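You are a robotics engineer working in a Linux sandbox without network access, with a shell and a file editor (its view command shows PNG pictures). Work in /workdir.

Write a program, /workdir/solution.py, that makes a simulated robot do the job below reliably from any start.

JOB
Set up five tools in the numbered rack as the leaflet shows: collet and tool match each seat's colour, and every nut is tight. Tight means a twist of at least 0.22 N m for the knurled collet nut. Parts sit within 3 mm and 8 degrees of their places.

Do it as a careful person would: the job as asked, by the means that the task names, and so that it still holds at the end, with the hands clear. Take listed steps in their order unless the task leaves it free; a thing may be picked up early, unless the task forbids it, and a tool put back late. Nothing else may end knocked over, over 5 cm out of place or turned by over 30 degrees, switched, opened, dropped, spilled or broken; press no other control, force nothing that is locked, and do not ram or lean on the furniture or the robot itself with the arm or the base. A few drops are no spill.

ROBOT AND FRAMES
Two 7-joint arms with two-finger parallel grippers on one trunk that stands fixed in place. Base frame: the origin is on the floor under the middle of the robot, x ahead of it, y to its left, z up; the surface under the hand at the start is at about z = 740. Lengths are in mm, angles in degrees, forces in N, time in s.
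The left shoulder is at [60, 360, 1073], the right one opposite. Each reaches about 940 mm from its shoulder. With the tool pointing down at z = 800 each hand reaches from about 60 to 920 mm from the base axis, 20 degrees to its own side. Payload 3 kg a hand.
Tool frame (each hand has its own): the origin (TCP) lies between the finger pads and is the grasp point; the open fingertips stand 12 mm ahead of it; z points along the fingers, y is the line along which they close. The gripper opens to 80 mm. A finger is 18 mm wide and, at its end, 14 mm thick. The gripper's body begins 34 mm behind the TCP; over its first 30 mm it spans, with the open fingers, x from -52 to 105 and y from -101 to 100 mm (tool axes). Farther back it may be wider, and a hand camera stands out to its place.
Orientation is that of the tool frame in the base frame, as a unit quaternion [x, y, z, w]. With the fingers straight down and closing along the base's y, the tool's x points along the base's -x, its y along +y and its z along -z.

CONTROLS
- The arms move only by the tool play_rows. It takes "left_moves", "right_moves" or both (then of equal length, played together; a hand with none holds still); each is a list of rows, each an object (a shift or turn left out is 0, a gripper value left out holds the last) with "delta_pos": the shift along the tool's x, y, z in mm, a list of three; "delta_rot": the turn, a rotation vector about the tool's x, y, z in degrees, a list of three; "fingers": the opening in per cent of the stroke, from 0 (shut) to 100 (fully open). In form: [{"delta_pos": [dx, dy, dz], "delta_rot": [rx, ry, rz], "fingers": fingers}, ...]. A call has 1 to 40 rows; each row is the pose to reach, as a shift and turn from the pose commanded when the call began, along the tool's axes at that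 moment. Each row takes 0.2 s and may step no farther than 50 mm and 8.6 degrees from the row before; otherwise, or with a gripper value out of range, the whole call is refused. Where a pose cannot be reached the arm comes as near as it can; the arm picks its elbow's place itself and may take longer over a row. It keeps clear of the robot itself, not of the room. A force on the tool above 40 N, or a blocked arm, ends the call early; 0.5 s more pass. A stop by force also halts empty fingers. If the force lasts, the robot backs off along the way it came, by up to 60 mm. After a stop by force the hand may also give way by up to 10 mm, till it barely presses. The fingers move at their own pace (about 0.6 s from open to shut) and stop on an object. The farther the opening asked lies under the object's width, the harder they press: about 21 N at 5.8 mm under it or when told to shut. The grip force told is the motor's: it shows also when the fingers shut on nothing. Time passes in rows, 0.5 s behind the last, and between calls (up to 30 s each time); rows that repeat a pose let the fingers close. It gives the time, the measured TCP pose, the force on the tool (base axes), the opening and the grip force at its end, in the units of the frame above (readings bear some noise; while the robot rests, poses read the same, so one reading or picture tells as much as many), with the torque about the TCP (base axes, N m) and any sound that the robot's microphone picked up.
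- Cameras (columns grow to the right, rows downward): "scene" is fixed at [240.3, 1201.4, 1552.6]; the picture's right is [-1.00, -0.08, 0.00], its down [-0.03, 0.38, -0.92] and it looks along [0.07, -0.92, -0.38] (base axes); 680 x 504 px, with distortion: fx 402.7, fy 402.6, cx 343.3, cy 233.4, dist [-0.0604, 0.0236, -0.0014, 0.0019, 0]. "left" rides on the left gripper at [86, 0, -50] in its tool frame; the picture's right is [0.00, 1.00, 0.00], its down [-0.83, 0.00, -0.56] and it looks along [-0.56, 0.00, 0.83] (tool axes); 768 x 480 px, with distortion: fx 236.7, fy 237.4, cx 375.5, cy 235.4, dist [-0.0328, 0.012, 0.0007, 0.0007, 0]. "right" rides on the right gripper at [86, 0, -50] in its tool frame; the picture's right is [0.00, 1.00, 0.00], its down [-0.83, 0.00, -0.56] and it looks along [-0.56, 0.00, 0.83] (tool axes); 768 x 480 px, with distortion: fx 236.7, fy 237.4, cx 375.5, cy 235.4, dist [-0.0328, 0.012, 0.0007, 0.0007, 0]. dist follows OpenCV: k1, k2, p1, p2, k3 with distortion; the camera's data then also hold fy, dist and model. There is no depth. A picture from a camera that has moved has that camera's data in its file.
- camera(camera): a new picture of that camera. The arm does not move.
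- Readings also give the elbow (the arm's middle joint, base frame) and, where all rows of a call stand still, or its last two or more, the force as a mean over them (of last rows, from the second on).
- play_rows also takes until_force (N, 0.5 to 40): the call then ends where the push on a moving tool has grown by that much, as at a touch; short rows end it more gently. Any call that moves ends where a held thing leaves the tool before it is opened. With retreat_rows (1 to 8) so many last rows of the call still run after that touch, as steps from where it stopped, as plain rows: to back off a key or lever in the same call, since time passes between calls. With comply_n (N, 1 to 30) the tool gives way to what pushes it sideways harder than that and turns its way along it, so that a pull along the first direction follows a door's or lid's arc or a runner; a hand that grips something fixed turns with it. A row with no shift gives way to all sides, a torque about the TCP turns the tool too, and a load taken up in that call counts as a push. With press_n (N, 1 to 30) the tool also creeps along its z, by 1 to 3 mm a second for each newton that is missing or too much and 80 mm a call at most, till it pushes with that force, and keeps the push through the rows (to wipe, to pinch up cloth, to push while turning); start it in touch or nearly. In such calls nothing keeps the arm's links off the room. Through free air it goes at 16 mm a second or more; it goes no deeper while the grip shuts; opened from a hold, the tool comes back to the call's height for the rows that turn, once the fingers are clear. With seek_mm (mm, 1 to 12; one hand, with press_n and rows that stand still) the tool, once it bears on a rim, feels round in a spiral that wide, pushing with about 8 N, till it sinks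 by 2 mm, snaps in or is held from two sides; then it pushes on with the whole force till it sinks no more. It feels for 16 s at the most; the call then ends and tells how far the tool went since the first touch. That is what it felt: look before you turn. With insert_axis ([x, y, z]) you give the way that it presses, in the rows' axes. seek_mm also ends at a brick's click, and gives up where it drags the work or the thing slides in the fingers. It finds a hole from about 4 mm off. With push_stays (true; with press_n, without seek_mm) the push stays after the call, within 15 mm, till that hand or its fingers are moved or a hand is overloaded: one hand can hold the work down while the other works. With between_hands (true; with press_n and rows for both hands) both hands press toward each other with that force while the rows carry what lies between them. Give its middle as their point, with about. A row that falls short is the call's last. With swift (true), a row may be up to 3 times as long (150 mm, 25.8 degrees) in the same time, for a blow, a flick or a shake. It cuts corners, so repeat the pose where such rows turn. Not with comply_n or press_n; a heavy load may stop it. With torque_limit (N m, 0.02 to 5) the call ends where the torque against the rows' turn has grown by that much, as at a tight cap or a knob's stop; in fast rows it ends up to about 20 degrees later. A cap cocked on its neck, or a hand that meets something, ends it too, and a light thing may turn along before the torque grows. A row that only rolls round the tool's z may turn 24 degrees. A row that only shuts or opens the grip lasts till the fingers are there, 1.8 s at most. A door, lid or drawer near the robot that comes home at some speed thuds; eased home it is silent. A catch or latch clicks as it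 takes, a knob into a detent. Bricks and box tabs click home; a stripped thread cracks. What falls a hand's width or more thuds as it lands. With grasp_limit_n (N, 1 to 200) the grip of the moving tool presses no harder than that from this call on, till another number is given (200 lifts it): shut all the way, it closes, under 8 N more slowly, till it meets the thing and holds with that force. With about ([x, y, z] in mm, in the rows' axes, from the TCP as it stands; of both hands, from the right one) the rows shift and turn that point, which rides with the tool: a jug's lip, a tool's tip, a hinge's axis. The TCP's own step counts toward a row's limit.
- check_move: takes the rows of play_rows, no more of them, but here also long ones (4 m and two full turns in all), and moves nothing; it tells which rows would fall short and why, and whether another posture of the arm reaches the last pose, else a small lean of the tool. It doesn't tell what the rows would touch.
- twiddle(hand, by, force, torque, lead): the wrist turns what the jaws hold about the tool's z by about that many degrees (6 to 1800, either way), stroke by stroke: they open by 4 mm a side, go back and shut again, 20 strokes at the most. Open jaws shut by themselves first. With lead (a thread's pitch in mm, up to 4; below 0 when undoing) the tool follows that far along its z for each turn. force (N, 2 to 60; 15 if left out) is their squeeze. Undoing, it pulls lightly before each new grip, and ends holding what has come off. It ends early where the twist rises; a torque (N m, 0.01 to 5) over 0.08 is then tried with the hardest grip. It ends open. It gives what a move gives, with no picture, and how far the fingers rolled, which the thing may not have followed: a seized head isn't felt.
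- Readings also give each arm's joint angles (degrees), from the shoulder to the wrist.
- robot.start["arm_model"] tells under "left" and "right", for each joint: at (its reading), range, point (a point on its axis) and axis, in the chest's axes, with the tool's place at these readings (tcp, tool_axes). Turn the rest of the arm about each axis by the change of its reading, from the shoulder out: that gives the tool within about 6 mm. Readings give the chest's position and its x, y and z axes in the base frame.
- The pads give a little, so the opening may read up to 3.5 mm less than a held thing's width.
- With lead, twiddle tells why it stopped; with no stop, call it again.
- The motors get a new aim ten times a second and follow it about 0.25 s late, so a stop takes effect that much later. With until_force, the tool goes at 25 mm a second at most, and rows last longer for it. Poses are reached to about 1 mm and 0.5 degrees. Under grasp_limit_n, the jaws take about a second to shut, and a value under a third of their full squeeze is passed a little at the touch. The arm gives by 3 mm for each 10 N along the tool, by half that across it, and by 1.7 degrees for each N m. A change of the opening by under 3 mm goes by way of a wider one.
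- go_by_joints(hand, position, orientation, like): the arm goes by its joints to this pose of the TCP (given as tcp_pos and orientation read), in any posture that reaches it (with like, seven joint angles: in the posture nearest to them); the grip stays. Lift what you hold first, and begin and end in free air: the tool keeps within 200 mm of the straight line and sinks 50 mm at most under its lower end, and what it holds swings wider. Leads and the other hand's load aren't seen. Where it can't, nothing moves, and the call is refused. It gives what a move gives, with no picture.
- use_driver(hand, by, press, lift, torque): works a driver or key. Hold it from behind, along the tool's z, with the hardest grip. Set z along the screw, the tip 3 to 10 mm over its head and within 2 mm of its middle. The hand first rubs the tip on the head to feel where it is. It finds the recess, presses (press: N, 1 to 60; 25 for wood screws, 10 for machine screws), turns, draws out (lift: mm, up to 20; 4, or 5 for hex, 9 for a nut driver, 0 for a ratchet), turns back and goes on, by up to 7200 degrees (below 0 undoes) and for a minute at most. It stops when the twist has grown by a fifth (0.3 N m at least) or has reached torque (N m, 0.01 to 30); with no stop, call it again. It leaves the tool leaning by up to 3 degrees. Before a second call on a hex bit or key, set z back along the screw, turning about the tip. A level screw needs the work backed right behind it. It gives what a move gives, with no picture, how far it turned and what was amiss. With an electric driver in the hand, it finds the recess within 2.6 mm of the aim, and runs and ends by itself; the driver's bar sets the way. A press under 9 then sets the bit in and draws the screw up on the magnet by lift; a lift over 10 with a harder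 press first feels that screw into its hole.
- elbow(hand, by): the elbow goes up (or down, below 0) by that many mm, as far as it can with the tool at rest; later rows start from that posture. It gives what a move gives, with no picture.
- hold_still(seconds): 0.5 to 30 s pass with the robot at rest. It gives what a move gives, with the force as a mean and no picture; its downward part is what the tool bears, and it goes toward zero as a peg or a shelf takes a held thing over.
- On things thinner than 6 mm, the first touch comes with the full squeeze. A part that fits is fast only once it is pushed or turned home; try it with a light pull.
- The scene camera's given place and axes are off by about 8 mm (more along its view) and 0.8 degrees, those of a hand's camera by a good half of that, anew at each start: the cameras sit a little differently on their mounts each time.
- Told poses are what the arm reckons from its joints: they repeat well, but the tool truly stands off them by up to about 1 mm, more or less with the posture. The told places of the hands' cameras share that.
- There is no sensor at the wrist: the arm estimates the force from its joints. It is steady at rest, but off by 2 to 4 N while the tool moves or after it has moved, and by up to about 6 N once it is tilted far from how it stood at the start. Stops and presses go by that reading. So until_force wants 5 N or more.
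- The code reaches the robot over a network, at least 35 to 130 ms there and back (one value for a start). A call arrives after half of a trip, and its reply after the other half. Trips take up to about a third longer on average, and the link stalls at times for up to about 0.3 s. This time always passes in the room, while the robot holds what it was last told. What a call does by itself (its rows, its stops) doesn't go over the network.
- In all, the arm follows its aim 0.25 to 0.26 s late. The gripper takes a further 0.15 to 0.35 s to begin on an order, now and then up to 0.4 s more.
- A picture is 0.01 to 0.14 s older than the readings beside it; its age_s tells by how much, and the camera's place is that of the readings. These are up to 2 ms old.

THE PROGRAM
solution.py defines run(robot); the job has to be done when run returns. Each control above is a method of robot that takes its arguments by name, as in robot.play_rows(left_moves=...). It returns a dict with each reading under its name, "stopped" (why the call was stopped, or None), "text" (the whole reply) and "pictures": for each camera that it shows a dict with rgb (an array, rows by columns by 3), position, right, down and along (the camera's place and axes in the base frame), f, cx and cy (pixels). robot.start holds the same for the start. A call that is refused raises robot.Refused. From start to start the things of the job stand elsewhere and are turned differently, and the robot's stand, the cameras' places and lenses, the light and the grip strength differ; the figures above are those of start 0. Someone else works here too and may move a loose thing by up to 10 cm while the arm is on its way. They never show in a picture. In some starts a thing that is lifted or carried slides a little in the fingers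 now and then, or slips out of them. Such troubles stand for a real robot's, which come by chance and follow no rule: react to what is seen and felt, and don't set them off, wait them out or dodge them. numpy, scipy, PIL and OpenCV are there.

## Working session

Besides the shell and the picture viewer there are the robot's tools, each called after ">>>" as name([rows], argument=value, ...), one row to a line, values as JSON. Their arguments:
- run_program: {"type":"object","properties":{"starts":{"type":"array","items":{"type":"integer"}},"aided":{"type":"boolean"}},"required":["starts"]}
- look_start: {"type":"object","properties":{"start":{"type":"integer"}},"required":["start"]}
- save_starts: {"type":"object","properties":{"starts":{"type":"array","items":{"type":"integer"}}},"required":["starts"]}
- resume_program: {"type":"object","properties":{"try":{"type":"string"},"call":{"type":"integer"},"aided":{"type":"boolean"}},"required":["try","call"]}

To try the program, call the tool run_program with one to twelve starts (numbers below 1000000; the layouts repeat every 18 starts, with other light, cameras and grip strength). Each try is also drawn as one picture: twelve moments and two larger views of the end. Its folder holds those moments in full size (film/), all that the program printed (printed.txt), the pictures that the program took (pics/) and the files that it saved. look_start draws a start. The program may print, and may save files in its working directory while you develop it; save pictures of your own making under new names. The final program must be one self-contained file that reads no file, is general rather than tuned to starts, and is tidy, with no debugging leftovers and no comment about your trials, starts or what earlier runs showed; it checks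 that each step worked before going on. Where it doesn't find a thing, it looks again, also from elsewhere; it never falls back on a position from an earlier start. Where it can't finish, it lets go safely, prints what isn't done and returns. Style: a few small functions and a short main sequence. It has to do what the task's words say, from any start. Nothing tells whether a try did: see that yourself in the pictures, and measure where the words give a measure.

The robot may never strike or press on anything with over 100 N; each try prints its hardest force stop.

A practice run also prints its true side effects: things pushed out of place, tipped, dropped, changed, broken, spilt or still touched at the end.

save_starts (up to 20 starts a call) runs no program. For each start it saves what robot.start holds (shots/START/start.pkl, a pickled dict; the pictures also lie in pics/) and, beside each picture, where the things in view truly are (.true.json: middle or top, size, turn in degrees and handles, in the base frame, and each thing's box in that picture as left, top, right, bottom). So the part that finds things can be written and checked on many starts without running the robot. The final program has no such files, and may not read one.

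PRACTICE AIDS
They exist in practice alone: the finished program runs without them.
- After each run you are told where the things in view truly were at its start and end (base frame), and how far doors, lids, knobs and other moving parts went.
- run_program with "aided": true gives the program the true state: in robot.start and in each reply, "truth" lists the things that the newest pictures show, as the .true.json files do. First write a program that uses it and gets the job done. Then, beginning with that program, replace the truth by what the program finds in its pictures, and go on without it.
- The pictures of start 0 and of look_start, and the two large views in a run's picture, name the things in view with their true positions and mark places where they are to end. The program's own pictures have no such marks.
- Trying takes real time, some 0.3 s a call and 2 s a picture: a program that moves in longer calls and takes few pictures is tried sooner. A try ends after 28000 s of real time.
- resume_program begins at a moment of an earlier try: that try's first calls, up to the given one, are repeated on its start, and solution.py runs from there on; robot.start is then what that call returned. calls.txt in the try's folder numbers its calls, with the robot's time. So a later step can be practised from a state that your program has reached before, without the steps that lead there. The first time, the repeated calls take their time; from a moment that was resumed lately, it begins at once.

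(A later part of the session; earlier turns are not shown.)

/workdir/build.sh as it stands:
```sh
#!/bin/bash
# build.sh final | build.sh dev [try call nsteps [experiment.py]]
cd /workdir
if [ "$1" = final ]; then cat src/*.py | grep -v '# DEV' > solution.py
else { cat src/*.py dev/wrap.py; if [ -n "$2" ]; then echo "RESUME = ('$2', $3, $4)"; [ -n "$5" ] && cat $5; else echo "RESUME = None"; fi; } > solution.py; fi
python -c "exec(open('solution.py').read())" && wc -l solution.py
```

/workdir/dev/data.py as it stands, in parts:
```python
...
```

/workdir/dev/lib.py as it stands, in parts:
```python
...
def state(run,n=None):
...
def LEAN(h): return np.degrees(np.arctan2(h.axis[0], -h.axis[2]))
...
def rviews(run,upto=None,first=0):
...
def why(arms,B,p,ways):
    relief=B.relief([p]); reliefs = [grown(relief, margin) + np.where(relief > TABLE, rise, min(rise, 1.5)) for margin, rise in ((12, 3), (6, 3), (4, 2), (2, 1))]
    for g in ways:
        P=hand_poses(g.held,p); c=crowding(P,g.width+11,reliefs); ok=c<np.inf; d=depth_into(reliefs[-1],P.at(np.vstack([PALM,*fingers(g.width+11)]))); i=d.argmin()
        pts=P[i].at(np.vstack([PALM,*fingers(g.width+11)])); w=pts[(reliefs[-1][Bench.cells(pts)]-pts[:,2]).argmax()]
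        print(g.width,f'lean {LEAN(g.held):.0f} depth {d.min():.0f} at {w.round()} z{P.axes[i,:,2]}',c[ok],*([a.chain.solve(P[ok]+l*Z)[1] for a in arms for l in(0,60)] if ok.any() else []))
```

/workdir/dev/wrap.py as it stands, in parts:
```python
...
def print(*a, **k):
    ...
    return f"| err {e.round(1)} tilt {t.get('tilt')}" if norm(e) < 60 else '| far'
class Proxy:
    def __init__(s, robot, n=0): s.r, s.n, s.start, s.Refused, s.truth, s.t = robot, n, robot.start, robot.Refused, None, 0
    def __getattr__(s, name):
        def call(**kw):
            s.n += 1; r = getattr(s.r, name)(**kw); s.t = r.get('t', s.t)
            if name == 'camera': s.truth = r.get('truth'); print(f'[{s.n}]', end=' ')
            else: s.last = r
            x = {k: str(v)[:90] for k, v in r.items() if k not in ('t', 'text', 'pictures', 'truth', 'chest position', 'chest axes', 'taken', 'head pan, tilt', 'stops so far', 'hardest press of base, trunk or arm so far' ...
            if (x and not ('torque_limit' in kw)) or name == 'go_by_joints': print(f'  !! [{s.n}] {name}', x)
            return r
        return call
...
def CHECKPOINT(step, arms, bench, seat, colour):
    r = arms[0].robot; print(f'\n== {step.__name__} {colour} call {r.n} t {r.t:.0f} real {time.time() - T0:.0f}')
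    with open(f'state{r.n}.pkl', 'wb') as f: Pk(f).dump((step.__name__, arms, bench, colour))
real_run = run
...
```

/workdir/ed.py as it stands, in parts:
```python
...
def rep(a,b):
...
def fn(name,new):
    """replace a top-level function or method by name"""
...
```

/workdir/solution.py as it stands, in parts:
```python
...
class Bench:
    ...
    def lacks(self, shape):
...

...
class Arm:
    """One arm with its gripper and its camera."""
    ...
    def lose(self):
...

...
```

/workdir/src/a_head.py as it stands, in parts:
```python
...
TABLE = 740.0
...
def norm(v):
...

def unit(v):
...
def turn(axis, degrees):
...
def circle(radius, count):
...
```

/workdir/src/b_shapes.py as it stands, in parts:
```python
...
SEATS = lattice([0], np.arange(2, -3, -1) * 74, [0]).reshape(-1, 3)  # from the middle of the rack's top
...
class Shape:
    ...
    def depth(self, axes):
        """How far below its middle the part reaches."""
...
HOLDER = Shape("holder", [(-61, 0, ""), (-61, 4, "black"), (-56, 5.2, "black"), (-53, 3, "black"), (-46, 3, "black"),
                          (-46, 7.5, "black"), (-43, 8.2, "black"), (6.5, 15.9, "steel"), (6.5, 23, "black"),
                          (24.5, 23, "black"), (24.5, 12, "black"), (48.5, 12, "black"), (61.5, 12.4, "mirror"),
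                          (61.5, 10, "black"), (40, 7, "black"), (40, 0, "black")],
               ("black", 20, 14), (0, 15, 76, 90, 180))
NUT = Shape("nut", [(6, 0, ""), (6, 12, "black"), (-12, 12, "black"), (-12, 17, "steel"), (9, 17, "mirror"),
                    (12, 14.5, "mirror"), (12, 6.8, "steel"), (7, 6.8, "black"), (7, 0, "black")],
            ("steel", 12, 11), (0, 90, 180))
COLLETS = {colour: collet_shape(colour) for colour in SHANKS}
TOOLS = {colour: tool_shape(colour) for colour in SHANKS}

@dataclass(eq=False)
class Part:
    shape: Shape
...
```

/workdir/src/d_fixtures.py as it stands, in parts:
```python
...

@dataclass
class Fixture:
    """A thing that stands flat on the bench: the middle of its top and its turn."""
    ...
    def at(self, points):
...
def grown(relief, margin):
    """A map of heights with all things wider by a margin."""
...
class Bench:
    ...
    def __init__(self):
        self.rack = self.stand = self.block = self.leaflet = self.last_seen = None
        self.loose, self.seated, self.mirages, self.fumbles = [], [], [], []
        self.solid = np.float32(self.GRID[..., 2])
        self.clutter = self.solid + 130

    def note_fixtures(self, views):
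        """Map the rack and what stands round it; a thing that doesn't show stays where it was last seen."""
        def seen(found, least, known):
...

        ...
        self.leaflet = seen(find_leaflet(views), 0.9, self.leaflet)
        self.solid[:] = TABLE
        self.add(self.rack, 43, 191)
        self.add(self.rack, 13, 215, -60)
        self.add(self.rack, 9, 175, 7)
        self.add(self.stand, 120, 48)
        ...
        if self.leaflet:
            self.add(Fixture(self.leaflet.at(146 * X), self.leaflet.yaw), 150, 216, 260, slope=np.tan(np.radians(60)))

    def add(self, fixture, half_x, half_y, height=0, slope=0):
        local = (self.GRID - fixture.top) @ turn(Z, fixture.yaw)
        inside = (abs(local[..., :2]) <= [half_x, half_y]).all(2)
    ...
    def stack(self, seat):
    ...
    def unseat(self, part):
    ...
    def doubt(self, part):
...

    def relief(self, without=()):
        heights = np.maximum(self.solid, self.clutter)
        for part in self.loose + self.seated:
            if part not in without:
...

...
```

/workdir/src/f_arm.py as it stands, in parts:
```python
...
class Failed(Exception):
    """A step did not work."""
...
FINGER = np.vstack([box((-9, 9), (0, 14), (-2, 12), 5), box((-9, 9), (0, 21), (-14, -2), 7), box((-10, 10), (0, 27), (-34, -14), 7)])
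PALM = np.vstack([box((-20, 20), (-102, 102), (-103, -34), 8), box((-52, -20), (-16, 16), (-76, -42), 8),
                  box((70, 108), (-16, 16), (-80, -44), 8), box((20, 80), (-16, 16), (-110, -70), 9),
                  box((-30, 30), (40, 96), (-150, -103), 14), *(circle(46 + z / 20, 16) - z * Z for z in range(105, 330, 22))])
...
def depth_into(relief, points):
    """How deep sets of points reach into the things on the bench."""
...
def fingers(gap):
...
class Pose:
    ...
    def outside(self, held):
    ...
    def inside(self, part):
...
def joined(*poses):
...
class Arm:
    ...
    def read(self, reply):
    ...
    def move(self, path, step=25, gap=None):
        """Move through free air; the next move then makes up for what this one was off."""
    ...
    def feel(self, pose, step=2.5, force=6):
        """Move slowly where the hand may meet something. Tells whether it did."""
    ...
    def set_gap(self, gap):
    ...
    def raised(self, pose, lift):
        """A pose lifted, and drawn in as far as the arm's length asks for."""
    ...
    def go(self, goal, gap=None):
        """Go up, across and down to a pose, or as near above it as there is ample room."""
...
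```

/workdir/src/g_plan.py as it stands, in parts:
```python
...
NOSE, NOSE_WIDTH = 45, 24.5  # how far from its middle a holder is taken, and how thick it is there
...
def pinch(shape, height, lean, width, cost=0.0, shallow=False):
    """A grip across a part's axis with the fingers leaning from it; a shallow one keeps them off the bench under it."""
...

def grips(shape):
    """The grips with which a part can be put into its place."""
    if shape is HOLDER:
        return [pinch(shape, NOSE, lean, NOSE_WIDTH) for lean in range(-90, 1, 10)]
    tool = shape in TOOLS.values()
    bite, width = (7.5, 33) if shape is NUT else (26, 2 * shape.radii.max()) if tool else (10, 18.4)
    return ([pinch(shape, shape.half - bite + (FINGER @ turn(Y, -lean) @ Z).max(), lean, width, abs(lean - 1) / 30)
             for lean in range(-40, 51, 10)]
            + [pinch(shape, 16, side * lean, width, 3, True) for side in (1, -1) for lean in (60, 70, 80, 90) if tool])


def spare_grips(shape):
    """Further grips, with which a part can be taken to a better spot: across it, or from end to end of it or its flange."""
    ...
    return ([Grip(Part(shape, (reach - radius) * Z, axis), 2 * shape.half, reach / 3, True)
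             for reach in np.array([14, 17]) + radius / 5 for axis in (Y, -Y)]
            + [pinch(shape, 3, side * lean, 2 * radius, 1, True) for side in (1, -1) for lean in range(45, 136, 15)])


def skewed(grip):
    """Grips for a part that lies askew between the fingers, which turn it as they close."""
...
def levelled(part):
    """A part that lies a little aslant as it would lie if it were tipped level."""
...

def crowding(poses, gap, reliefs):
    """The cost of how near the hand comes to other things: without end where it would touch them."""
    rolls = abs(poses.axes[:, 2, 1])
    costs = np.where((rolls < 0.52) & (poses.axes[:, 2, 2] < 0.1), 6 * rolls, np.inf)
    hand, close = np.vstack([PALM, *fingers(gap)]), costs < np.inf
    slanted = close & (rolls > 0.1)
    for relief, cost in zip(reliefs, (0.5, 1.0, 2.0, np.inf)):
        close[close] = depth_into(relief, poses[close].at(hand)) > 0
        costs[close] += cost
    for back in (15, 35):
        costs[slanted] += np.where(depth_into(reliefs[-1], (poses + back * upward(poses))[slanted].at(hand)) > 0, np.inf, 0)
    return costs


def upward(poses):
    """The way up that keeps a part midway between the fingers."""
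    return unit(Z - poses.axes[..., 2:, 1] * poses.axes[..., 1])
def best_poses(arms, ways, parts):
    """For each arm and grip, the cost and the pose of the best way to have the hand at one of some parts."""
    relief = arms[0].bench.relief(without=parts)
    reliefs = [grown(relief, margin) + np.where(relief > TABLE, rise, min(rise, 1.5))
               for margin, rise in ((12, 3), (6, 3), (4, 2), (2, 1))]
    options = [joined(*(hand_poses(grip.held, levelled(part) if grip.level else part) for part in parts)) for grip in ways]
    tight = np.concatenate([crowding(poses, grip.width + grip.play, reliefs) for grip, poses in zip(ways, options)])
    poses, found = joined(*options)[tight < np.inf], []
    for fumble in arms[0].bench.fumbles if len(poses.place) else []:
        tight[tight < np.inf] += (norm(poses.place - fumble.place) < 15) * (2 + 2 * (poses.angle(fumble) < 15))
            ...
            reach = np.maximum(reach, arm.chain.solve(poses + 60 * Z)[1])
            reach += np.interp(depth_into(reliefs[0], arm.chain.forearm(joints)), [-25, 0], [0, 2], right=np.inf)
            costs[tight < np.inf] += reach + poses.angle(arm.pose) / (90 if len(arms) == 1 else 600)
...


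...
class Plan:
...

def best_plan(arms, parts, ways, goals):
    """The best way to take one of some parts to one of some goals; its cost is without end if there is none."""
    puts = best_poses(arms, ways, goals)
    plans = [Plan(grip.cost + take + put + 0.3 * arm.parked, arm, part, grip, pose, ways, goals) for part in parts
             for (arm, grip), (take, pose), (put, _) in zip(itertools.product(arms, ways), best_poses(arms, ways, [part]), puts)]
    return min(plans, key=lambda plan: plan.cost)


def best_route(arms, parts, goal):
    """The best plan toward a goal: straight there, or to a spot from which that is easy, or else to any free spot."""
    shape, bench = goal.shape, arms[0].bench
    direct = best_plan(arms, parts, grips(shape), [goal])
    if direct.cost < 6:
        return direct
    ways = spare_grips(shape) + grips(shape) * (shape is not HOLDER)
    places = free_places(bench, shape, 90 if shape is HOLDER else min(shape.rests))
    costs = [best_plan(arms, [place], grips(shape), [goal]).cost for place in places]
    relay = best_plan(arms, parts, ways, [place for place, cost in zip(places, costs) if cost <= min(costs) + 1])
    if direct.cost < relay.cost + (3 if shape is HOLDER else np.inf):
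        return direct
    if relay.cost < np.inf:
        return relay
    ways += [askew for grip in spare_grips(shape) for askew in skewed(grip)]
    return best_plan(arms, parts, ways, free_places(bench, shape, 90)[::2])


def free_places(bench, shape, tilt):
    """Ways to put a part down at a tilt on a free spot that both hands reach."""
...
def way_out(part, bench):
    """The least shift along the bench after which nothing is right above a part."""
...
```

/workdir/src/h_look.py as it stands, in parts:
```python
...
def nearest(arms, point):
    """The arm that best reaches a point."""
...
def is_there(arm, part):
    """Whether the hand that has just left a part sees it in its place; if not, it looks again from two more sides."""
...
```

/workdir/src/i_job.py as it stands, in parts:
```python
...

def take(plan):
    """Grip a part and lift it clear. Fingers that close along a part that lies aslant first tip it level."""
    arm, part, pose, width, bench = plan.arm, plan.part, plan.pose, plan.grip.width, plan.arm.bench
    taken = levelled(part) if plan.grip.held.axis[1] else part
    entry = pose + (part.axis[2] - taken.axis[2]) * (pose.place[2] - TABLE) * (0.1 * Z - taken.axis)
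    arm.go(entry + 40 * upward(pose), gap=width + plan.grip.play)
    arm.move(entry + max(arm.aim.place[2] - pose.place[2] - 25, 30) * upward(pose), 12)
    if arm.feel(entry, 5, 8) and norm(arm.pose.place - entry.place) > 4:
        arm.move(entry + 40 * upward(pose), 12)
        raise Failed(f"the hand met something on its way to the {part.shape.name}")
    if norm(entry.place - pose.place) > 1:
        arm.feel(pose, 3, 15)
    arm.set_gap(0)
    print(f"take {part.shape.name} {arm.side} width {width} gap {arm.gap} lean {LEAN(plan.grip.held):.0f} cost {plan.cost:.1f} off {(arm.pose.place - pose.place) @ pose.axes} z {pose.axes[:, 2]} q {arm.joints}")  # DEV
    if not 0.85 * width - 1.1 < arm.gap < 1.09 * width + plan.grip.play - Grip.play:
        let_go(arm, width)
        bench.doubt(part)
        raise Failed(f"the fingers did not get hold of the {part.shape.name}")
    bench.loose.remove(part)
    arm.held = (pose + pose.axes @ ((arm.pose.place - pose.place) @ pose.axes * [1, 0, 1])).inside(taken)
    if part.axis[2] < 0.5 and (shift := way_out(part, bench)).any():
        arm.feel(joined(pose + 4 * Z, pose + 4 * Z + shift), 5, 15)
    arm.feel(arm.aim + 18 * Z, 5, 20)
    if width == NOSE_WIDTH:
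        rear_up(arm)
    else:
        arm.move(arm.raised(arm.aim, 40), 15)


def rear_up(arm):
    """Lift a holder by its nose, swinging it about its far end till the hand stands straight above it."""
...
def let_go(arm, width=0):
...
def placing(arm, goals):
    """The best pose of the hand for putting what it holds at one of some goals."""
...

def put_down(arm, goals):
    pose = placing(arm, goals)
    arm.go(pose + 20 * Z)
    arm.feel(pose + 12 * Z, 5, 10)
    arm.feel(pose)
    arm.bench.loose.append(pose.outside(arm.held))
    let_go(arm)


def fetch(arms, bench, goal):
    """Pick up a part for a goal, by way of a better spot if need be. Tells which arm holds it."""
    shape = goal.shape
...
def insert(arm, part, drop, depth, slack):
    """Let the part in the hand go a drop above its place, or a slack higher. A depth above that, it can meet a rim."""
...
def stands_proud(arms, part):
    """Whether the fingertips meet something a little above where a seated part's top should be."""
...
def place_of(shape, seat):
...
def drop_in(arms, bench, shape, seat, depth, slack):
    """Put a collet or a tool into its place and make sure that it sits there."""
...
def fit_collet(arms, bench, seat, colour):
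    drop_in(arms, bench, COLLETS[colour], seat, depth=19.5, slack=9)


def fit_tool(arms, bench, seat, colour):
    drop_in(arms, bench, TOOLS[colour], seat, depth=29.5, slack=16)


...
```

```bash
cd /workdir && python - <<'EOF'
from ed import *
fn('skewed','''def odd_grips(shape):
    """Grips for a part in a tight spot. It may lie askew between the fingers, which turn it as they close."""
    heights = {HOLDER: (-10, 14), NUT: (0,)}.get(shape, np.array([-0.35, 0.1, 0.45]) * shape.half)
    for height, lean, skew in itertools.product(heights, (63, 68, 78, 90, 105, 120, 130, 137), range(0, 360, 15)):
        axis, below = turn(Y, -lean) @ turn(X, skew) @ -Z, turn(Y, -lean) @ X
        held = Part(shape, max(0, (FINGER @ below).max() - shape.radii.max() + 2) * below - height * axis, axis)
        cloud = held.cloud()
        between = cloud[(abs(cloud[:, 0]) < 10) & (cloud[:, 2] < 14), 1]
        width = 0.9 * min(2 * shape.radii.max(), 26)
        if np.ptp(between) < 77:
            held.middle -= (between.min() + between.max()) / 2 * Y
            yield Grip(held, width, 8 * abs(axis[1]) * norm(axis[::2]) + np.ptp(between) / 20, shape is not HOLDER,
                       min(np.ptp(between) + 11, 80) - width)
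''')
rep('''    ways += [askew for grip in spare_grips(shape) for askew in skewed(grip)]
    return best_plan(arms, parts, ways, free_places(bench, shape, 90)[::2])
''','''    return best_plan(arms, parts, [*ways, *odd_grips(shape)], free_places(bench, shape, 90))
''')
rep('''    if relay.cost < np.inf:
        return relay
    return best_plan''','''    if relay.cost < np.inf:
        return relay
    return best_plan''')
fn('best_plan','''def best_plan(arms, parts, ways, goals):
    """The best way to take one of some parts to one of some goals; its cost is without end if there is none."""
    plans = [Plan(grip.cost + cost + 0.3 * arm.parked, arm, part, grip, pose, ways, goals) for part in parts
             for (arm, grip), (cost, pose) in zip(itertools.product(arms, ways), best_poses(arms, ways, [part]))]
    plans = sorted(plans, key=lambda plan: plan.cost)[:100]
    likely = [grip for grip in ways if any(plan.grip is grip for plan in plans)]
    puts = dict(zip(itertools.product(arms, likely), best_poses(arms, likely, goals)))
    return min((replace(plan, cost=plan.cost + puts[plan.arm, plan.grip][0]) for plan in plans), key=lambda plan: plan.cost)
''')
rep('''@dataclass
class Grip:''','''@dataclass(eq=False)
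class Grip:''')
fn('crowding','''def crowding(poses, gap, reliefs):
    """The cost of how near the hand comes to other things: without end where it would touch them."""
    def touches(chosen, maps):
        return (depth_into(maps[0], chosen.at(PALM)) > 0) | (depth_into(maps[1], chosen.at(np.vstack(fingers(gap)))) > 0)

    rolls = abs(poses.axes[:, 2, 1])
    costs = np.where((rolls < 0.52) & (poses.axes[:, 2, 2] < 0.1), 6 * rolls, np.inf)
    for back, chosen in ((0, True), (15, rolls > 0.1), (35, rolls > 0.1)):
        chosen = chosen & (costs < np.inf)
        costs[chosen] += np.where(touches((poses + back * upward(poses))[chosen], reliefs[0]), np.inf, 0)
    close = costs < np.inf
    for maps, cost in zip(reliefs[1:], (0.5, 1.0, 2.0)):
        close[close] = touches(poses[close], maps)
        costs[close] += cost
    return costs
''')
rep('''    relief = arms[0].bench.relief(without=parts)
    reliefs = [grown(relief, margin) + np.where(relief > TABLE, rise, min(rise, 1.5))
               for margin, rise in ((12, 3), (6, 3), (4, 2), (2, 1))]
''','''    bench = arms[0].bench
    maps = [bench.relief(parts), bench.relief(parts, under_rack=parts[0].middle[2] < TABLE + 20)]
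    reliefs = [[grown(relief, margin) + np.where(relief > TABLE, rise, min(rise, 1.5)) for relief in maps]
               for margin, rise in ((2, 1), (12, 3), (6, 3), (4, 2))]
''')
rep('arms[0].bench.fumbles if','bench.fumbles if')
rep('depth_into(reliefs[0], arm.chain','depth_into(reliefs[1][0], arm.chain')
rep('''    def relief(self, without=()):
        heights = np.maximum(self.solid, self.clutter)
''','''    def relief(self, without=(), under_rack=False):
        heights = np.maximum(self.footing if under_rack else self.solid, self.clutter)
''')
rep('''        self.add(self.rack, 43, 191)
        self.add(self.rack, 13, 215, -60)
''','''        self.add(self.rack, 43, 191, -66)
        self.add(self.rack, 28, 191)
        self.add(self.rack, 13, 215, -60)
        for end in self.rack.at(np.outer([-184, 184], Y)):
            self.add(Fixture(end, self.rack.yaw), 43, 7)
''')
rep('''260, slope=np.tan(np.radians(60)))
''','''260, slope=np.tan(np.radians(60)))
        self.footing = self.solid  # as yet without the edges of the rack's top, under which the fingers can reach
        self.add(self.rack, 43, 191)
''')
rep('''        self.solid[:] = TABLE
''','''        self.solid = np.float32(self.GRID[..., 2])
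''')
rep('''        self.solid = np.float32(self.GRID[..., 2])
        self.clutter''','''        self.solid = self.footing = np.float32(self.GRID[..., 2])
        self.clutter''')
fn('way_out','''def way_out(points, bench):
    """The least shift along the bench after which nothing is right above some points."""
    shifts = np.vstack([circle(distance, 24) for distance in range(0, 90, 4)])
    return shifts[(depth_into(grown(bench.solid, 2), points + shifts[:, None]) < 20).argmax()]
''')
fn('take','''def take(plan):
    """Grip a part and lift it clear. Fingers that close along a part that lies aslant first tip it level."""
    arm, part, pose, grip, bench = plan.arm, plan.part, plan.pose, plan.grip, plan.arm.bench
    width, gap = grip.width, grip.width + grip.play
    taken, tips = levelled(part) if grip.level and grip.held.axis[1] else part, pose.at(np.vstack(fingers(gap)))
    entry = pose + 1.5 * way_out(tips, bench) + (part.axis[2] - taken.axis[2]) * (pose.place[2] - TABLE) * (0.1 * Z - taken.axis)
    arm.go(entry + 40 * upward(pose), gap)
    arm.move(entry + max(arm.aim.place[2] - pose.place[2] - 25, 30) * upward(pose), 12)
    if arm.feel(entry, 5, 8) and norm(arm.pose.place - entry.place) > 4:
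        arm.move(entry + 40 * upward(pose), 12)
        raise Failed(f"the hand met something on its way to the {part.shape.name}")
    if norm(entry.place - pose.place) > 1:
        arm.feel(pose, 3, 15)
    arm.set_gap(0)
    print(f"take {part.shape.name} {arm.side} width {width:.0f}+{grip.play:.0f} gap {arm.gap} lean {LEAN(grip.held):.0f} skew {grip.held.axis[1]:.2f} cost {plan.cost:.1f} off {(arm.pose.place - pose.place) @ pose.axes} z {pose.axes[:, 2]} q {arm.joints}")  # DEV
    if not 0.85 * width - 1.1 < arm.gap < 1.09 * (gap - Grip.play):
        let_go(arm, width)
        bench.doubt(part)
        raise Failed(f"the fingers did not get hold of the {part.shape.name}")
    bench.loose.remove(part)
    arm.held = (pose + pose.axes @ ((arm.pose.place - pose.place) @ pose.axes * [1, 0, 1])).inside(taken)
    if (shift := 1.5 * way_out(np.vstack([tips, part.cloud()[::4]]) if part.axis[2] < 0.5 else tips, bench)).any():
        arm.feel(joined(pose + 4 * Z, pose + 4 * Z + shift), 5, 15)
    arm.feel(arm.aim + 18 * Z, 5, 20)
    if width == NOSE_WIDTH:
        rear_up(arm)
    else:
        arm.move(arm.raised(arm.aim, 40), 15)
''')
EOF
cat > dev/t1.py <<'EOF'
exec(open('/workdir/dev/lib.py').read())
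vs,_,_=rviews('026_start54')
_,arms,B,_=state('026_start54',301); B.block=B.leaflet=None; B.note_fixtures(vs); p=[p for p in B.loose if p.shape is COLLETS['blue']][0]; B.loose.remove(p)
def test(p):
    B.loose.append(p); t=time.time(); g=place_of(p.shape,B.rack.at(SEATS)[3]+3*Z); P=best_route(arms,[p],g); B.loose.remove(p)
    print(p.shape.name,p.middle,p.axis,f'{time.time()-t:.1f}s cost {P.cost:.1f} skew {P.grip.held.axis[1]:.2f} gap {P.grip.width+P.grip.play:.0f}',P.pose.axes[2],P.arm.side,'direct' if g in P.goals else P.goals[0].axis[2].round(1))
test(p)
rng=np.random.default_rng(1)
for sh in (COLLETS['blue'],NUT,TOOLS['blue']):
    for yaw in (90,0,45,200):
        ax=turn(Z,yaw)@X; q=Part(sh,np.array([0,rng.uniform(0,250),TABLE+sh.depth(ax)]),ax); q.middle[0]=587-q.cloud()[:,0].max(); test(q)
    if sh.half<20:
        for ax in (Z,-Z):
            for x in (587-sh.radii.max(),500): test(Part(sh,np.array([x,rng.uniform(0,250),TABLE+sh.half]),ax))
    test(Part(sh,np.array([450,200,TABLE+sh.radii.max()]),X))
    test(Part(sh,np.array([450,200,TABLE+sh.radii.max()]),-X))
EOF
python dev/t1.py
```

```text
fixture (np.float64(0.7673479346558452), Fixture(top=array([ 703., -124.,  758.]), yaw=np.float64(-2.220446049250313e-16)))
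fixture (np.float64(0.6959701925516129), Fixture(top=array([694. , 460.5, 812. ]), yaw=np.float64(-2.220446049250313e-16)))
fixture (np.float64(1.752063998952508), Fixture(top=array([878.5, 250. , 740. ]), yaw=np.float64(-2.3000000000000003)))
blue collet [563.75  60.06 748.66] [ 0.8  -0.59  0.11] 2.3s cost 6.3 skew -0.50 gap 40 [-0.45  0.   -0.89] right 0.0
blue collet [577.5  127.96 749.5 ] [0. 1. 0.] 2.6s cost 6.8 skew -1.00 gap 43 [ 0.77 -0.   -0.64] right 0.0
blue collet [571.   237.62 749.5 ] [1. 0. 0.] 2.5s cost 3.1 skew 0.00 gap 30 [ 0.73 -0.   -0.68] right 0.0
blue collet [569.46  36.04 749.5 ] [0.71 0.71 0.  ] 2.4s cost 7.8 skew -0.71 gap 41 [ 0.64 -0.   -0.77] right 0.0
blue collet [569.74 237.16 749.5 ] [-0.94 -0.34  0.  ] 2.5s cost 4.9 skew 0.26 gap 33 [ 0.73 -0.   -0.68] right 0.0
blue collet [577.5   77.96 756.  ] [0. 0. 1.] 0.3s cost 4.8 skew 0.00 gap 29 [-0.5   0.   -0.87] right direct
blue collet [500.   105.83 756.  ] [0. 0. 1.] 0.4s cost 1.6 skew 0.00 gap 29 [ 0.  0. -1.] left direct
blue collet [577.5  206.93 756.  ] [-0. -0. -1.] 2.6s cost inf skew 1.00 gap 43 [ 0. -1.  0.] left 0.0
blue collet [500.  102.3 756. ] [-0. -0. -1.] 2.6s cost inf skew 1.00 gap 43 [ 0. -1.  0.] left 0.0
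blue collet [450.  200.  749.5] [1. 0. 0.] 3.5s cost 1.1 skew 0.00 gap 29 [ 0.26 -0.   -0.97] left 0.0
blue collet [450.  200.  749.5] [-1. -0. -0.] 3.2s cost 1.1 skew 0.00 gap 29 [-0.  0. -1.] left 0.0
nut [570.  137.4 757. ] [0. 1. 0.] 2.5s cost 3.3 skew -1.00 gap 35 [ 0.77 -0.   -0.64] right 0.0
nut [575.     6.89 757.  ] [1. 0. 0.] 2.3s cost inf skew 1.00 gap 35 [0. 0. 1.] left 0.0
nut [568.26 188.38 757.  ] [0.71 0.71 0.  ] 2.4s cost 7.6 skew -0.71 gap 50 [ 0.64 -0.   -0.77] right 0.0
nut [569.91 134.54 757.  ] [-0.94 -0.34  0.  ] 0.3s cost 5.1 skew 0.00 gap 44 [ 0.77 -0.   -0.64] left direct
nut [570.    82.43 752.  ] [0. 0. 1.] 0.3s cost 3.3 skew 0.00 gap 44 [-0.5   0.   -0.87] right direct
nut [500.   197.11 752.  ] [0. 0. 1.] 0.3s cost 0.1 skew 0.00 gap 44 [ 0.  0. -1.] left direct
nut [570.   75.8 752. ] [-0. -0. -1.] 2.2s cost inf skew 1.00 gap 35 [ 0. -1.  0.] left 0.0
nut [500.   113.37 752.  ] [-0. -0. -1.] 2.2s cost inf skew 1.00 gap 35 [ 0. -1.  0.] left 0.0
nut [450. 200. 757.] [1. 0. 0.] 2.7s cost 1.3 skew 1.00 gap 35 [-0.  0. -1.] left 0.0
nut [450. 200. 757.] [-1. -0. -0.] 1.0s cost 7.7 skew 0.00 gap 44 [ 0.77 -0.   -0.64] right direct
blue tool [583.5   33.51 743.5 ] [0. 1. 0.] 4.8s cost inf skew 1.00 gap 86 [0. 0. 1.] left 0.0
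blue tool [549.5  100.78 743.5 ] [1. 0. 0.] 4.9s cost 1.1 skew 0.00 gap 18 [-0.37  0.   -0.93] right 0.0
blue tool [559.07  50.86 743.5 ] [0.71 0.71 0.  ] 4.4s cost 5.5 skew 0.50 gap 25 [-0.45  0.   -0.89] right 0.0
blue tool [550.56  65.58 743.5 ] [-0.94 -0.34  0.  ] 3.3s cost 6.8 skew 0.00 gap 18 [ 0.5  -0.   -0.87] left direct
blue tool [450.  200.  743.5] [1. 0. 0.] 0.4s cost 5.5 skew 0.00 gap 18 [ 0.5  -0.   -0.87] left direct
blue tool [450.  200.  743.5] [-1. -0. -0.] 3.4s cost 6.5 skew 0.00 gap 18 [ 0.5  -0.   -0.87] right direct
```

```bash
cd /workdir && python - <<'EOF'
from ed import *
fn('grips','''def grips(shape):
    """The grips with which a part can be put into its place."""
    if shape is HOLDER:
        return [pinch(shape, NOSE, lean, NOSE_WIDTH) for lean in range(-90, 1, 10)]
    tool = shape in TOOLS.values()
    bite, width = (7.5, 33) if shape is NUT else (26, 2 * shape.radii.max()) if tool else (10, 18.4)
    lying = () if shape is NUT else (60, 70, 80, 90) if tool else (45, 55, 65)
    return ([pinch(shape, shape.half - bite + (FINGER @ turn(Y, -lean) @ Z).max(), lean, width, abs(lean - 1) / 30)
             for lean in range(-60, 51, 10)]
            + [pinch(shape, 13, side * lean, width, 5 - lean / 30, True) for side in (1, -1) for lean in lying])
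''')
rep('''            + [pinch(shape, 3, side * lean, 2 * radius, 1, True) for side in (1, -1) for lean in range(45, 136, 15)])''',
'''            + [pinch(shape, (80 - lean) / 9, side * lean, 2 * radius, 1, True) for side in (1, -1) for lean in range(45, 136, 15)])''')
rep('''             for reach in np.array([14, 17]) + radius / 5 for axis in (Y, -Y)]''','''             for reach in np.array([14, 17]) + radius / 5 for axis in (Y, -Y) if shape.half < 20]''')
fn('best_route','''def best_route(arms, parts, goal):
    """The best plan toward a goal: straight there, or to a spot from which that is easy, or else to any free spot."""
    shape, bench = goal.shape, arms[0].bench
    direct = best_plan(arms, parts, grips(shape), [goal])
    if direct.cost < (6 if shape is HOLDER else np.inf):
        return direct
    places = free_places(bench, shape, 90)
    costs = [best_plan(arms, [place], grips(shape), [goal]).cost for place in places]
    handy = [place for place, cost in zip(places, costs) if cost <= min(costs) + 1]
    relay = best_plan(arms, parts, spare_grips(shape), handy)
    if direct.cost < relay.cost + 3:
        return direct
    for goals in (handy, places + free_places(bench, shape, 112)):
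        if relay.cost == np.inf:
            relay = best_plan(arms, parts, [*spare_grips(shape), *odd_grips(shape)], goals)
    return relay
''')
rep('''    arm, part, pose, grip, bench = plan.arm, plan.part, plan.pose, plan.grip, plan.arm.bench
''','''    arm, part, grip, bench = plan.arm, plan.part, plan.grip, plan.arm.bench
    pose = plan.pose + -2.5 * Z * (grip.level and part.shape.radii.max() < 10)  # a thin part is taken right off the bench
''')
fn('put_down','''def put_down(arm, goals):
    pose = placing(arm, goals)
    arm.go(pose + 20 * Z)
    arm.feel(pose + 12 * Z, 5, 10)
    arm.feel(pose)
    part = pose.outside(arm.held)
    arm.bench.loose.append(part)
    if part.shape is not HOLDER:
        arm.bench.last_seen = part.middle
    let_go(arm)
''')
fn('drop_in','''def drop_in(arms, bench, shape, seat, sunk):
    """Put a collet or a tool so deep into its bore and make sure that it sits there."""
    arm = nearest(arms, seat)
    if bench.stack(seat)[-1].shape is not shape:
        arm = fetch(arms, bench, place_of(shape, seat + 10 * Z))
        free = shape.half + ((FINGER - arm.held.middle) @ arm.held.axis).min()
        drop = 2.5 + max(sunk - free, 0)
        insert(arm, place_of(shape, seat), drop, sunk - drop, (sunk - drop) / 2)
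    part = bench.stack(seat)[-1]
    if not is_there(arm, part):
        bench.unseat(part)
        raise Failed(f"the {shape.name} is not in its place")
    if stands_proud(arms, part):
        raise Failed(f"the {shape.name} stands too high")
''')
rep('seat, depth=19.5, slack=9)','seat, sunk=22)')
rep('seat, depth=29.5, slack=16)','seat, sunk=32)')
EOF
python dev/t1.py | cut -c1-150
```

```text
fixture (np.float64(0.7673479346558452), Fixture(top=array([ 703., -124.,  758.]), yaw=np.float64(-2.220446049250313e-16)))
fixture (np.float64(0.6959701925516129), Fixture(top=array([694. , 460.5, 812. ]), yaw=np.float64(-2.220446049250313e-16)))
fixture (np.float64(1.752063998952508), Fixture(top=array([878.5, 250. , 740. ]), yaw=np.float64(-2.3000000000000003)))
blue collet [563.75  60.06 748.66] [ 0.8  -0.59  0.11] 4.2s cost 6.3 skew -0.50 gap 40 [-0.45  0.   -0.89] right 0.0
blue collet [577.5  127.96 749.5 ] [0. 1. 0.] 3.0s cost 10.4 skew 1.00 gap 43 [-0.5   0.   -0.87] right 0.0
blue collet [571.   237.62 749.5 ] [1. 0. 0.] 3.1s cost 8.6 skew 0.00 gap 30 [ 0.71 -0.   -0.71] right 0.0
blue collet [569.46  36.04 749.5 ] [0.71 0.71 0.  ] 4.4s cost 7.8 skew -0.71 gap 41 [ 0.64 -0.   -0.77] right 0.0
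blue collet [569.74 237.16 749.5 ] [-0.94 -0.34  0.  ] 4.4s cost 4.9 skew 0.26 gap 33 [ 0.73 -0.   -0.68] right 0.0
blue collet [577.5   77.96 756.  ] [0. 0. 1.] 0.3s cost 4.8 skew 0.00 gap 29 [-0.5   0.   -0.87] right direct
blue collet [500.   105.83 756.  ] [0. 0. 1.] 0.4s cost 1.6 skew 0.00 gap 29 [ 0.  0. -1.] left direct
blue collet [577.5  206.93 756.  ] [-0. -0. -1.] 6.3s cost 10.2 skew 0.00 gap 30 [ 0.71  0.   -0.71] right 0.0
blue collet [500.  102.3 756. ] [-0. -0. -1.] 6.2s cost 6.4 skew 0.00 gap 30 [ 0.71  0.   -0.71] left 0.0
blue collet [450.  200.  749.5] [1. 0. 0.] 3.1s cost 3.2 skew 0.00 gap 30 [ 0.5  -0.   -0.87] left 0.0
blue collet [450.  200.  749.5] [-1. -0. -0.] 3.0s cost 4.0 skew 0.00 gap 30 [ 0.5  -0.   -0.87] right 0.0
nut [570.  137.4 757. ] [0. 1. 0.] 2.6s cost 7.9 skew -1.00 gap 35 [ 0.77  0.   -0.64] right 0.0
nut [575.     6.89 757.  ] [1. 0. 0.] 5.2s cost inf skew 1.00 gap 35 [0. 0. 1.] left 0.0
nut [568.26 188.38 757.  ] [0.71 0.71 0.  ] 3.4s cost 7.6 skew -0.71 gap 50 [ 0.64 -0.   -0.77] right 0.0
nut [569.91 134.54 757.  ] [-0.94 -0.34  0.  ] 0.3s cost 5.1 skew 0.00 gap 44 [ 0.77 -0.   -0.64] left direct
nut [570.    82.43 752.  ] [0. 0. 1.] 0.3s cost 3.3 skew 0.00 gap 44 [-0.5   0.   -0.87] right direct
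nut [500.   197.11 752.  ] [0. 0. 1.] 0.3s cost 0.1 skew 0.00 gap 44 [ 0.  0. -1.] left direct
nut [570.   75.8 752. ] [-0. -0. -1.] 5.2s cost inf skew 1.00 gap 35 [ 0. -1.  0.] left 0.0
nut [500.   113.37 752.  ] [-0. -0. -1.] 5.3s cost 6.5 skew 0.00 gap 45 [ 0.71  0.   -0.71] left 0.0
nut [450. 200. 757.] [1. 0. 0.] 0.3s cost 4.5 skew 0.00 gap 44 [ 0.5  -0.   -0.87] left direct
nut [450. 200. 757.] [-1. -0. -0.] 0.3s cost 5.0 skew 0.00 gap 44 [ 0.64 -0.   -0.77] right direct
blue tool [583.5   33.51 743.5 ] [0. 1. 0.] 6.6s cost inf skew 0.00 gap 18 [-0.71  0.   -0.71] left 0.0
blue tool [549.5  100.78 743.5 ] [1. 0. 0.] 4.2s cost 6.0 skew 0.26 gap 20 [ 0.5  -0.   -0.87] right 0.0
blue tool [559.07  50.86 743.5 ] [0.71 0.71 0.  ] 4.4s cost 10.4 skew -0.71 gap 31 [ 0.5  -0.   -0.87] right 0.0
blue tool [550.56  65.58 743.5 ] [-0.94 -0.34  0.  ] 0.4s cost 7.5 skew 0.00 gap 18 [-0.34  0.   -0.94] right direct
blue tool [450.  200.  743.5] [1. 0. 0.] 0.4s cost 5.5 skew 0.00 gap 18 [ 0.5  -0.   -0.87] left direct
blue tool [450.  200.  743.5] [-1. -0. -0.] 0.4s cost 6.0 skew 0.00 gap 18 [-0.17  0.   -0.98] left direct
```

```bash
cd /workdir && cat > dev/t2.py <<'EOF'
exec(open('/workdir/dev/t1.py').read().split('test(p)\n')[0].rsplit('def test',1)[0])
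sh=p.shape; G=grips(sh)[-6:]
for ax in (X,-X,Y):
    q=Part(sh,np.array([450,200,749.]),unit(ax+0.12*Z)); print('take',np.array([c for c,_ in best_poses(arms,G,[q])]))
for h in (10,12,14,16): print('put',h,np.array([c for c,_ in best_poses(arms,G,[place_of(sh,B.rack.at(SEATS)[3]+h*Z)])]))
print([(round(LEAN(g.held)),round(sh.half+((FINGER-g.held.middle)@g.held.axis).min(),1)) for g in G])
EOF
python dev/t2.py | grep -v fixture
```

```text
take [ inf  inf  inf  inf 0.64 0.13  inf  inf  inf  inf 0.62 0.08]
take [ inf  inf  inf  inf  inf  inf  inf  inf 0.74 1.   0.73 0.49]
take [ inf  inf 0.85 1.19 1.16 1.05  inf  inf  inf  inf  inf 0.17]
put 10 [3.73 1.82 0.44 3.75 1.81 0.41 3.77 1.89 0.51 3.87 2.01 1.07]
put 12 [0.23 0.32 0.44 0.25 0.31 0.41 0.27 0.38 0.51 0.36 0.51 1.06]
put 14 [0.12 0.32 0.44 0.25 0.32 0.41 0.27 0.38 0.51 0.35 0.5  1.05]
put 16 [0.12 0.32 0.44 0.25 0.32 0.42 0.27 0.38 0.51 0.35 0.5  1.05]
[(45, np.float64(14.2)), (55, np.float64(14.7)), (65, np.float64(15.8)), (-45, np.float64(14.2)), (-55, np.float64(14.7)), (-65, np.float64(15.8))]
```

```bash
cd /workdir && cat > dev/drops.py <<'EOF'

# ---- practice only: open the fingers on the way, to exercise the recovery
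_rng = None; _dropped = {}; _plan = {}
_play, _take, _persist = Arm.play, take, persist
def take(plan):
    global _rng
    _rng = _rng or np.random.default_rng(int(abs(plan.arm.mount[0]) * 1e6))
    sh = plan.part.shape; key = (sh.name, plan.arm.bench.lacks(sh))
    p = P_HOLDER if sh is HOLDER else 0.1 if key in _dropped else P_SMALL
    _plan.clear()
    if _rng.random() < p: _plan.update(key=key, rows=int(_rng.integers(4, 26)))
    return _take(plan)
def play(self, rows, aim, **limits):
    if self.held and _plan and 'delta_pos' in rows[0]:
        if limits and self.pose.place[2] > 860: _plan.clear()
        elif len(rows) <= _plan['rows']: _plan['rows'] -= len(rows)
        else:
            k = _plan['rows']; _dropped[_plan['key']] = 1; _plan.clear()
            rows = (rows + [rows[-1]] * 3)[:k + 3][:40]; rows = [dict(r, fingers=min((self.gap + 6) / 0.8, 100)) if i >= k else r for i, r in enumerate(rows)]
            self.read(self.robot.play_rows(**{f"{self.side}_moves": rows})); self.aim = self.pose
            print('DROP', self.held.shape.name, self.pose.place); self.lose()
    return _play(self, rows, aim, **limits)
Arm.play = play
_dead = set()
def persist(step, arms, bench, seat, colour):
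    if colour in _dead: return
    try: _persist(step, arms, bench, seat, colour)
    except Failed as f: print('Not done (skipped):', f); _dead.add(colour); bench.last_seen = None
_note = note_parts
def note_parts(bench, views, shapes, area, fallen):
    _note(bench, views, shapes, area, fallen)
    if fallen:
        w = shapes[0].name.split()
        print('   TRUTH', [(np.round(t['centre']).astype(int).tolist(), t.get('tilt'), t.get('yaw')) for t in SEEN.values() if w[0] in t['name'] and (len(w) == 1 or ('collet' in t['name']) == (w[1] == 'collet')) and t['centre'][2] not in (807, 870)])
    SEEN.clear()
EOF
python - <<'EOF'
s=open('/workdir/dev/wrap.py').read()
s=s.replace("class Proxy:","SEEN = {}\nclass Proxy:").replace("s.truth = r.get('truth'); print","s.truth = r.get('truth'); SEEN.update({t['name'] + (str(np.round(np.array(t['centre']) / 9)) if t['name'].split()[-1] in ('nut', 'holder') else ''): t for t in s.truth or []}); print")
s=s.replace("    r = arms[0].robot; print(f'\\n==","    SEEN.clear(); r = arms[0].robot; print(f'\\n==")
open('/workdir/dev/wrap.py','w').write(s)
EOF
cat > drops.sh <<'EOF'
#!/bin/bash
# drops.sh P_HOLDER P_SMALL : dev build with deliberate drops
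cd /workdir; ./build.sh dev $3 $4 $5 $6; { echo "P_HOLDER, P_SMALL = $1, $2"; cat dev/drops.py; } >> solution.py; python -c "exec(open('solution.py').read())"
EOF
chmod +x drops.sh; ./drops.sh 0 0.75; python -m pyflakes solution.py 2>/dev/null | head
```

```text
1486 solution.py
```

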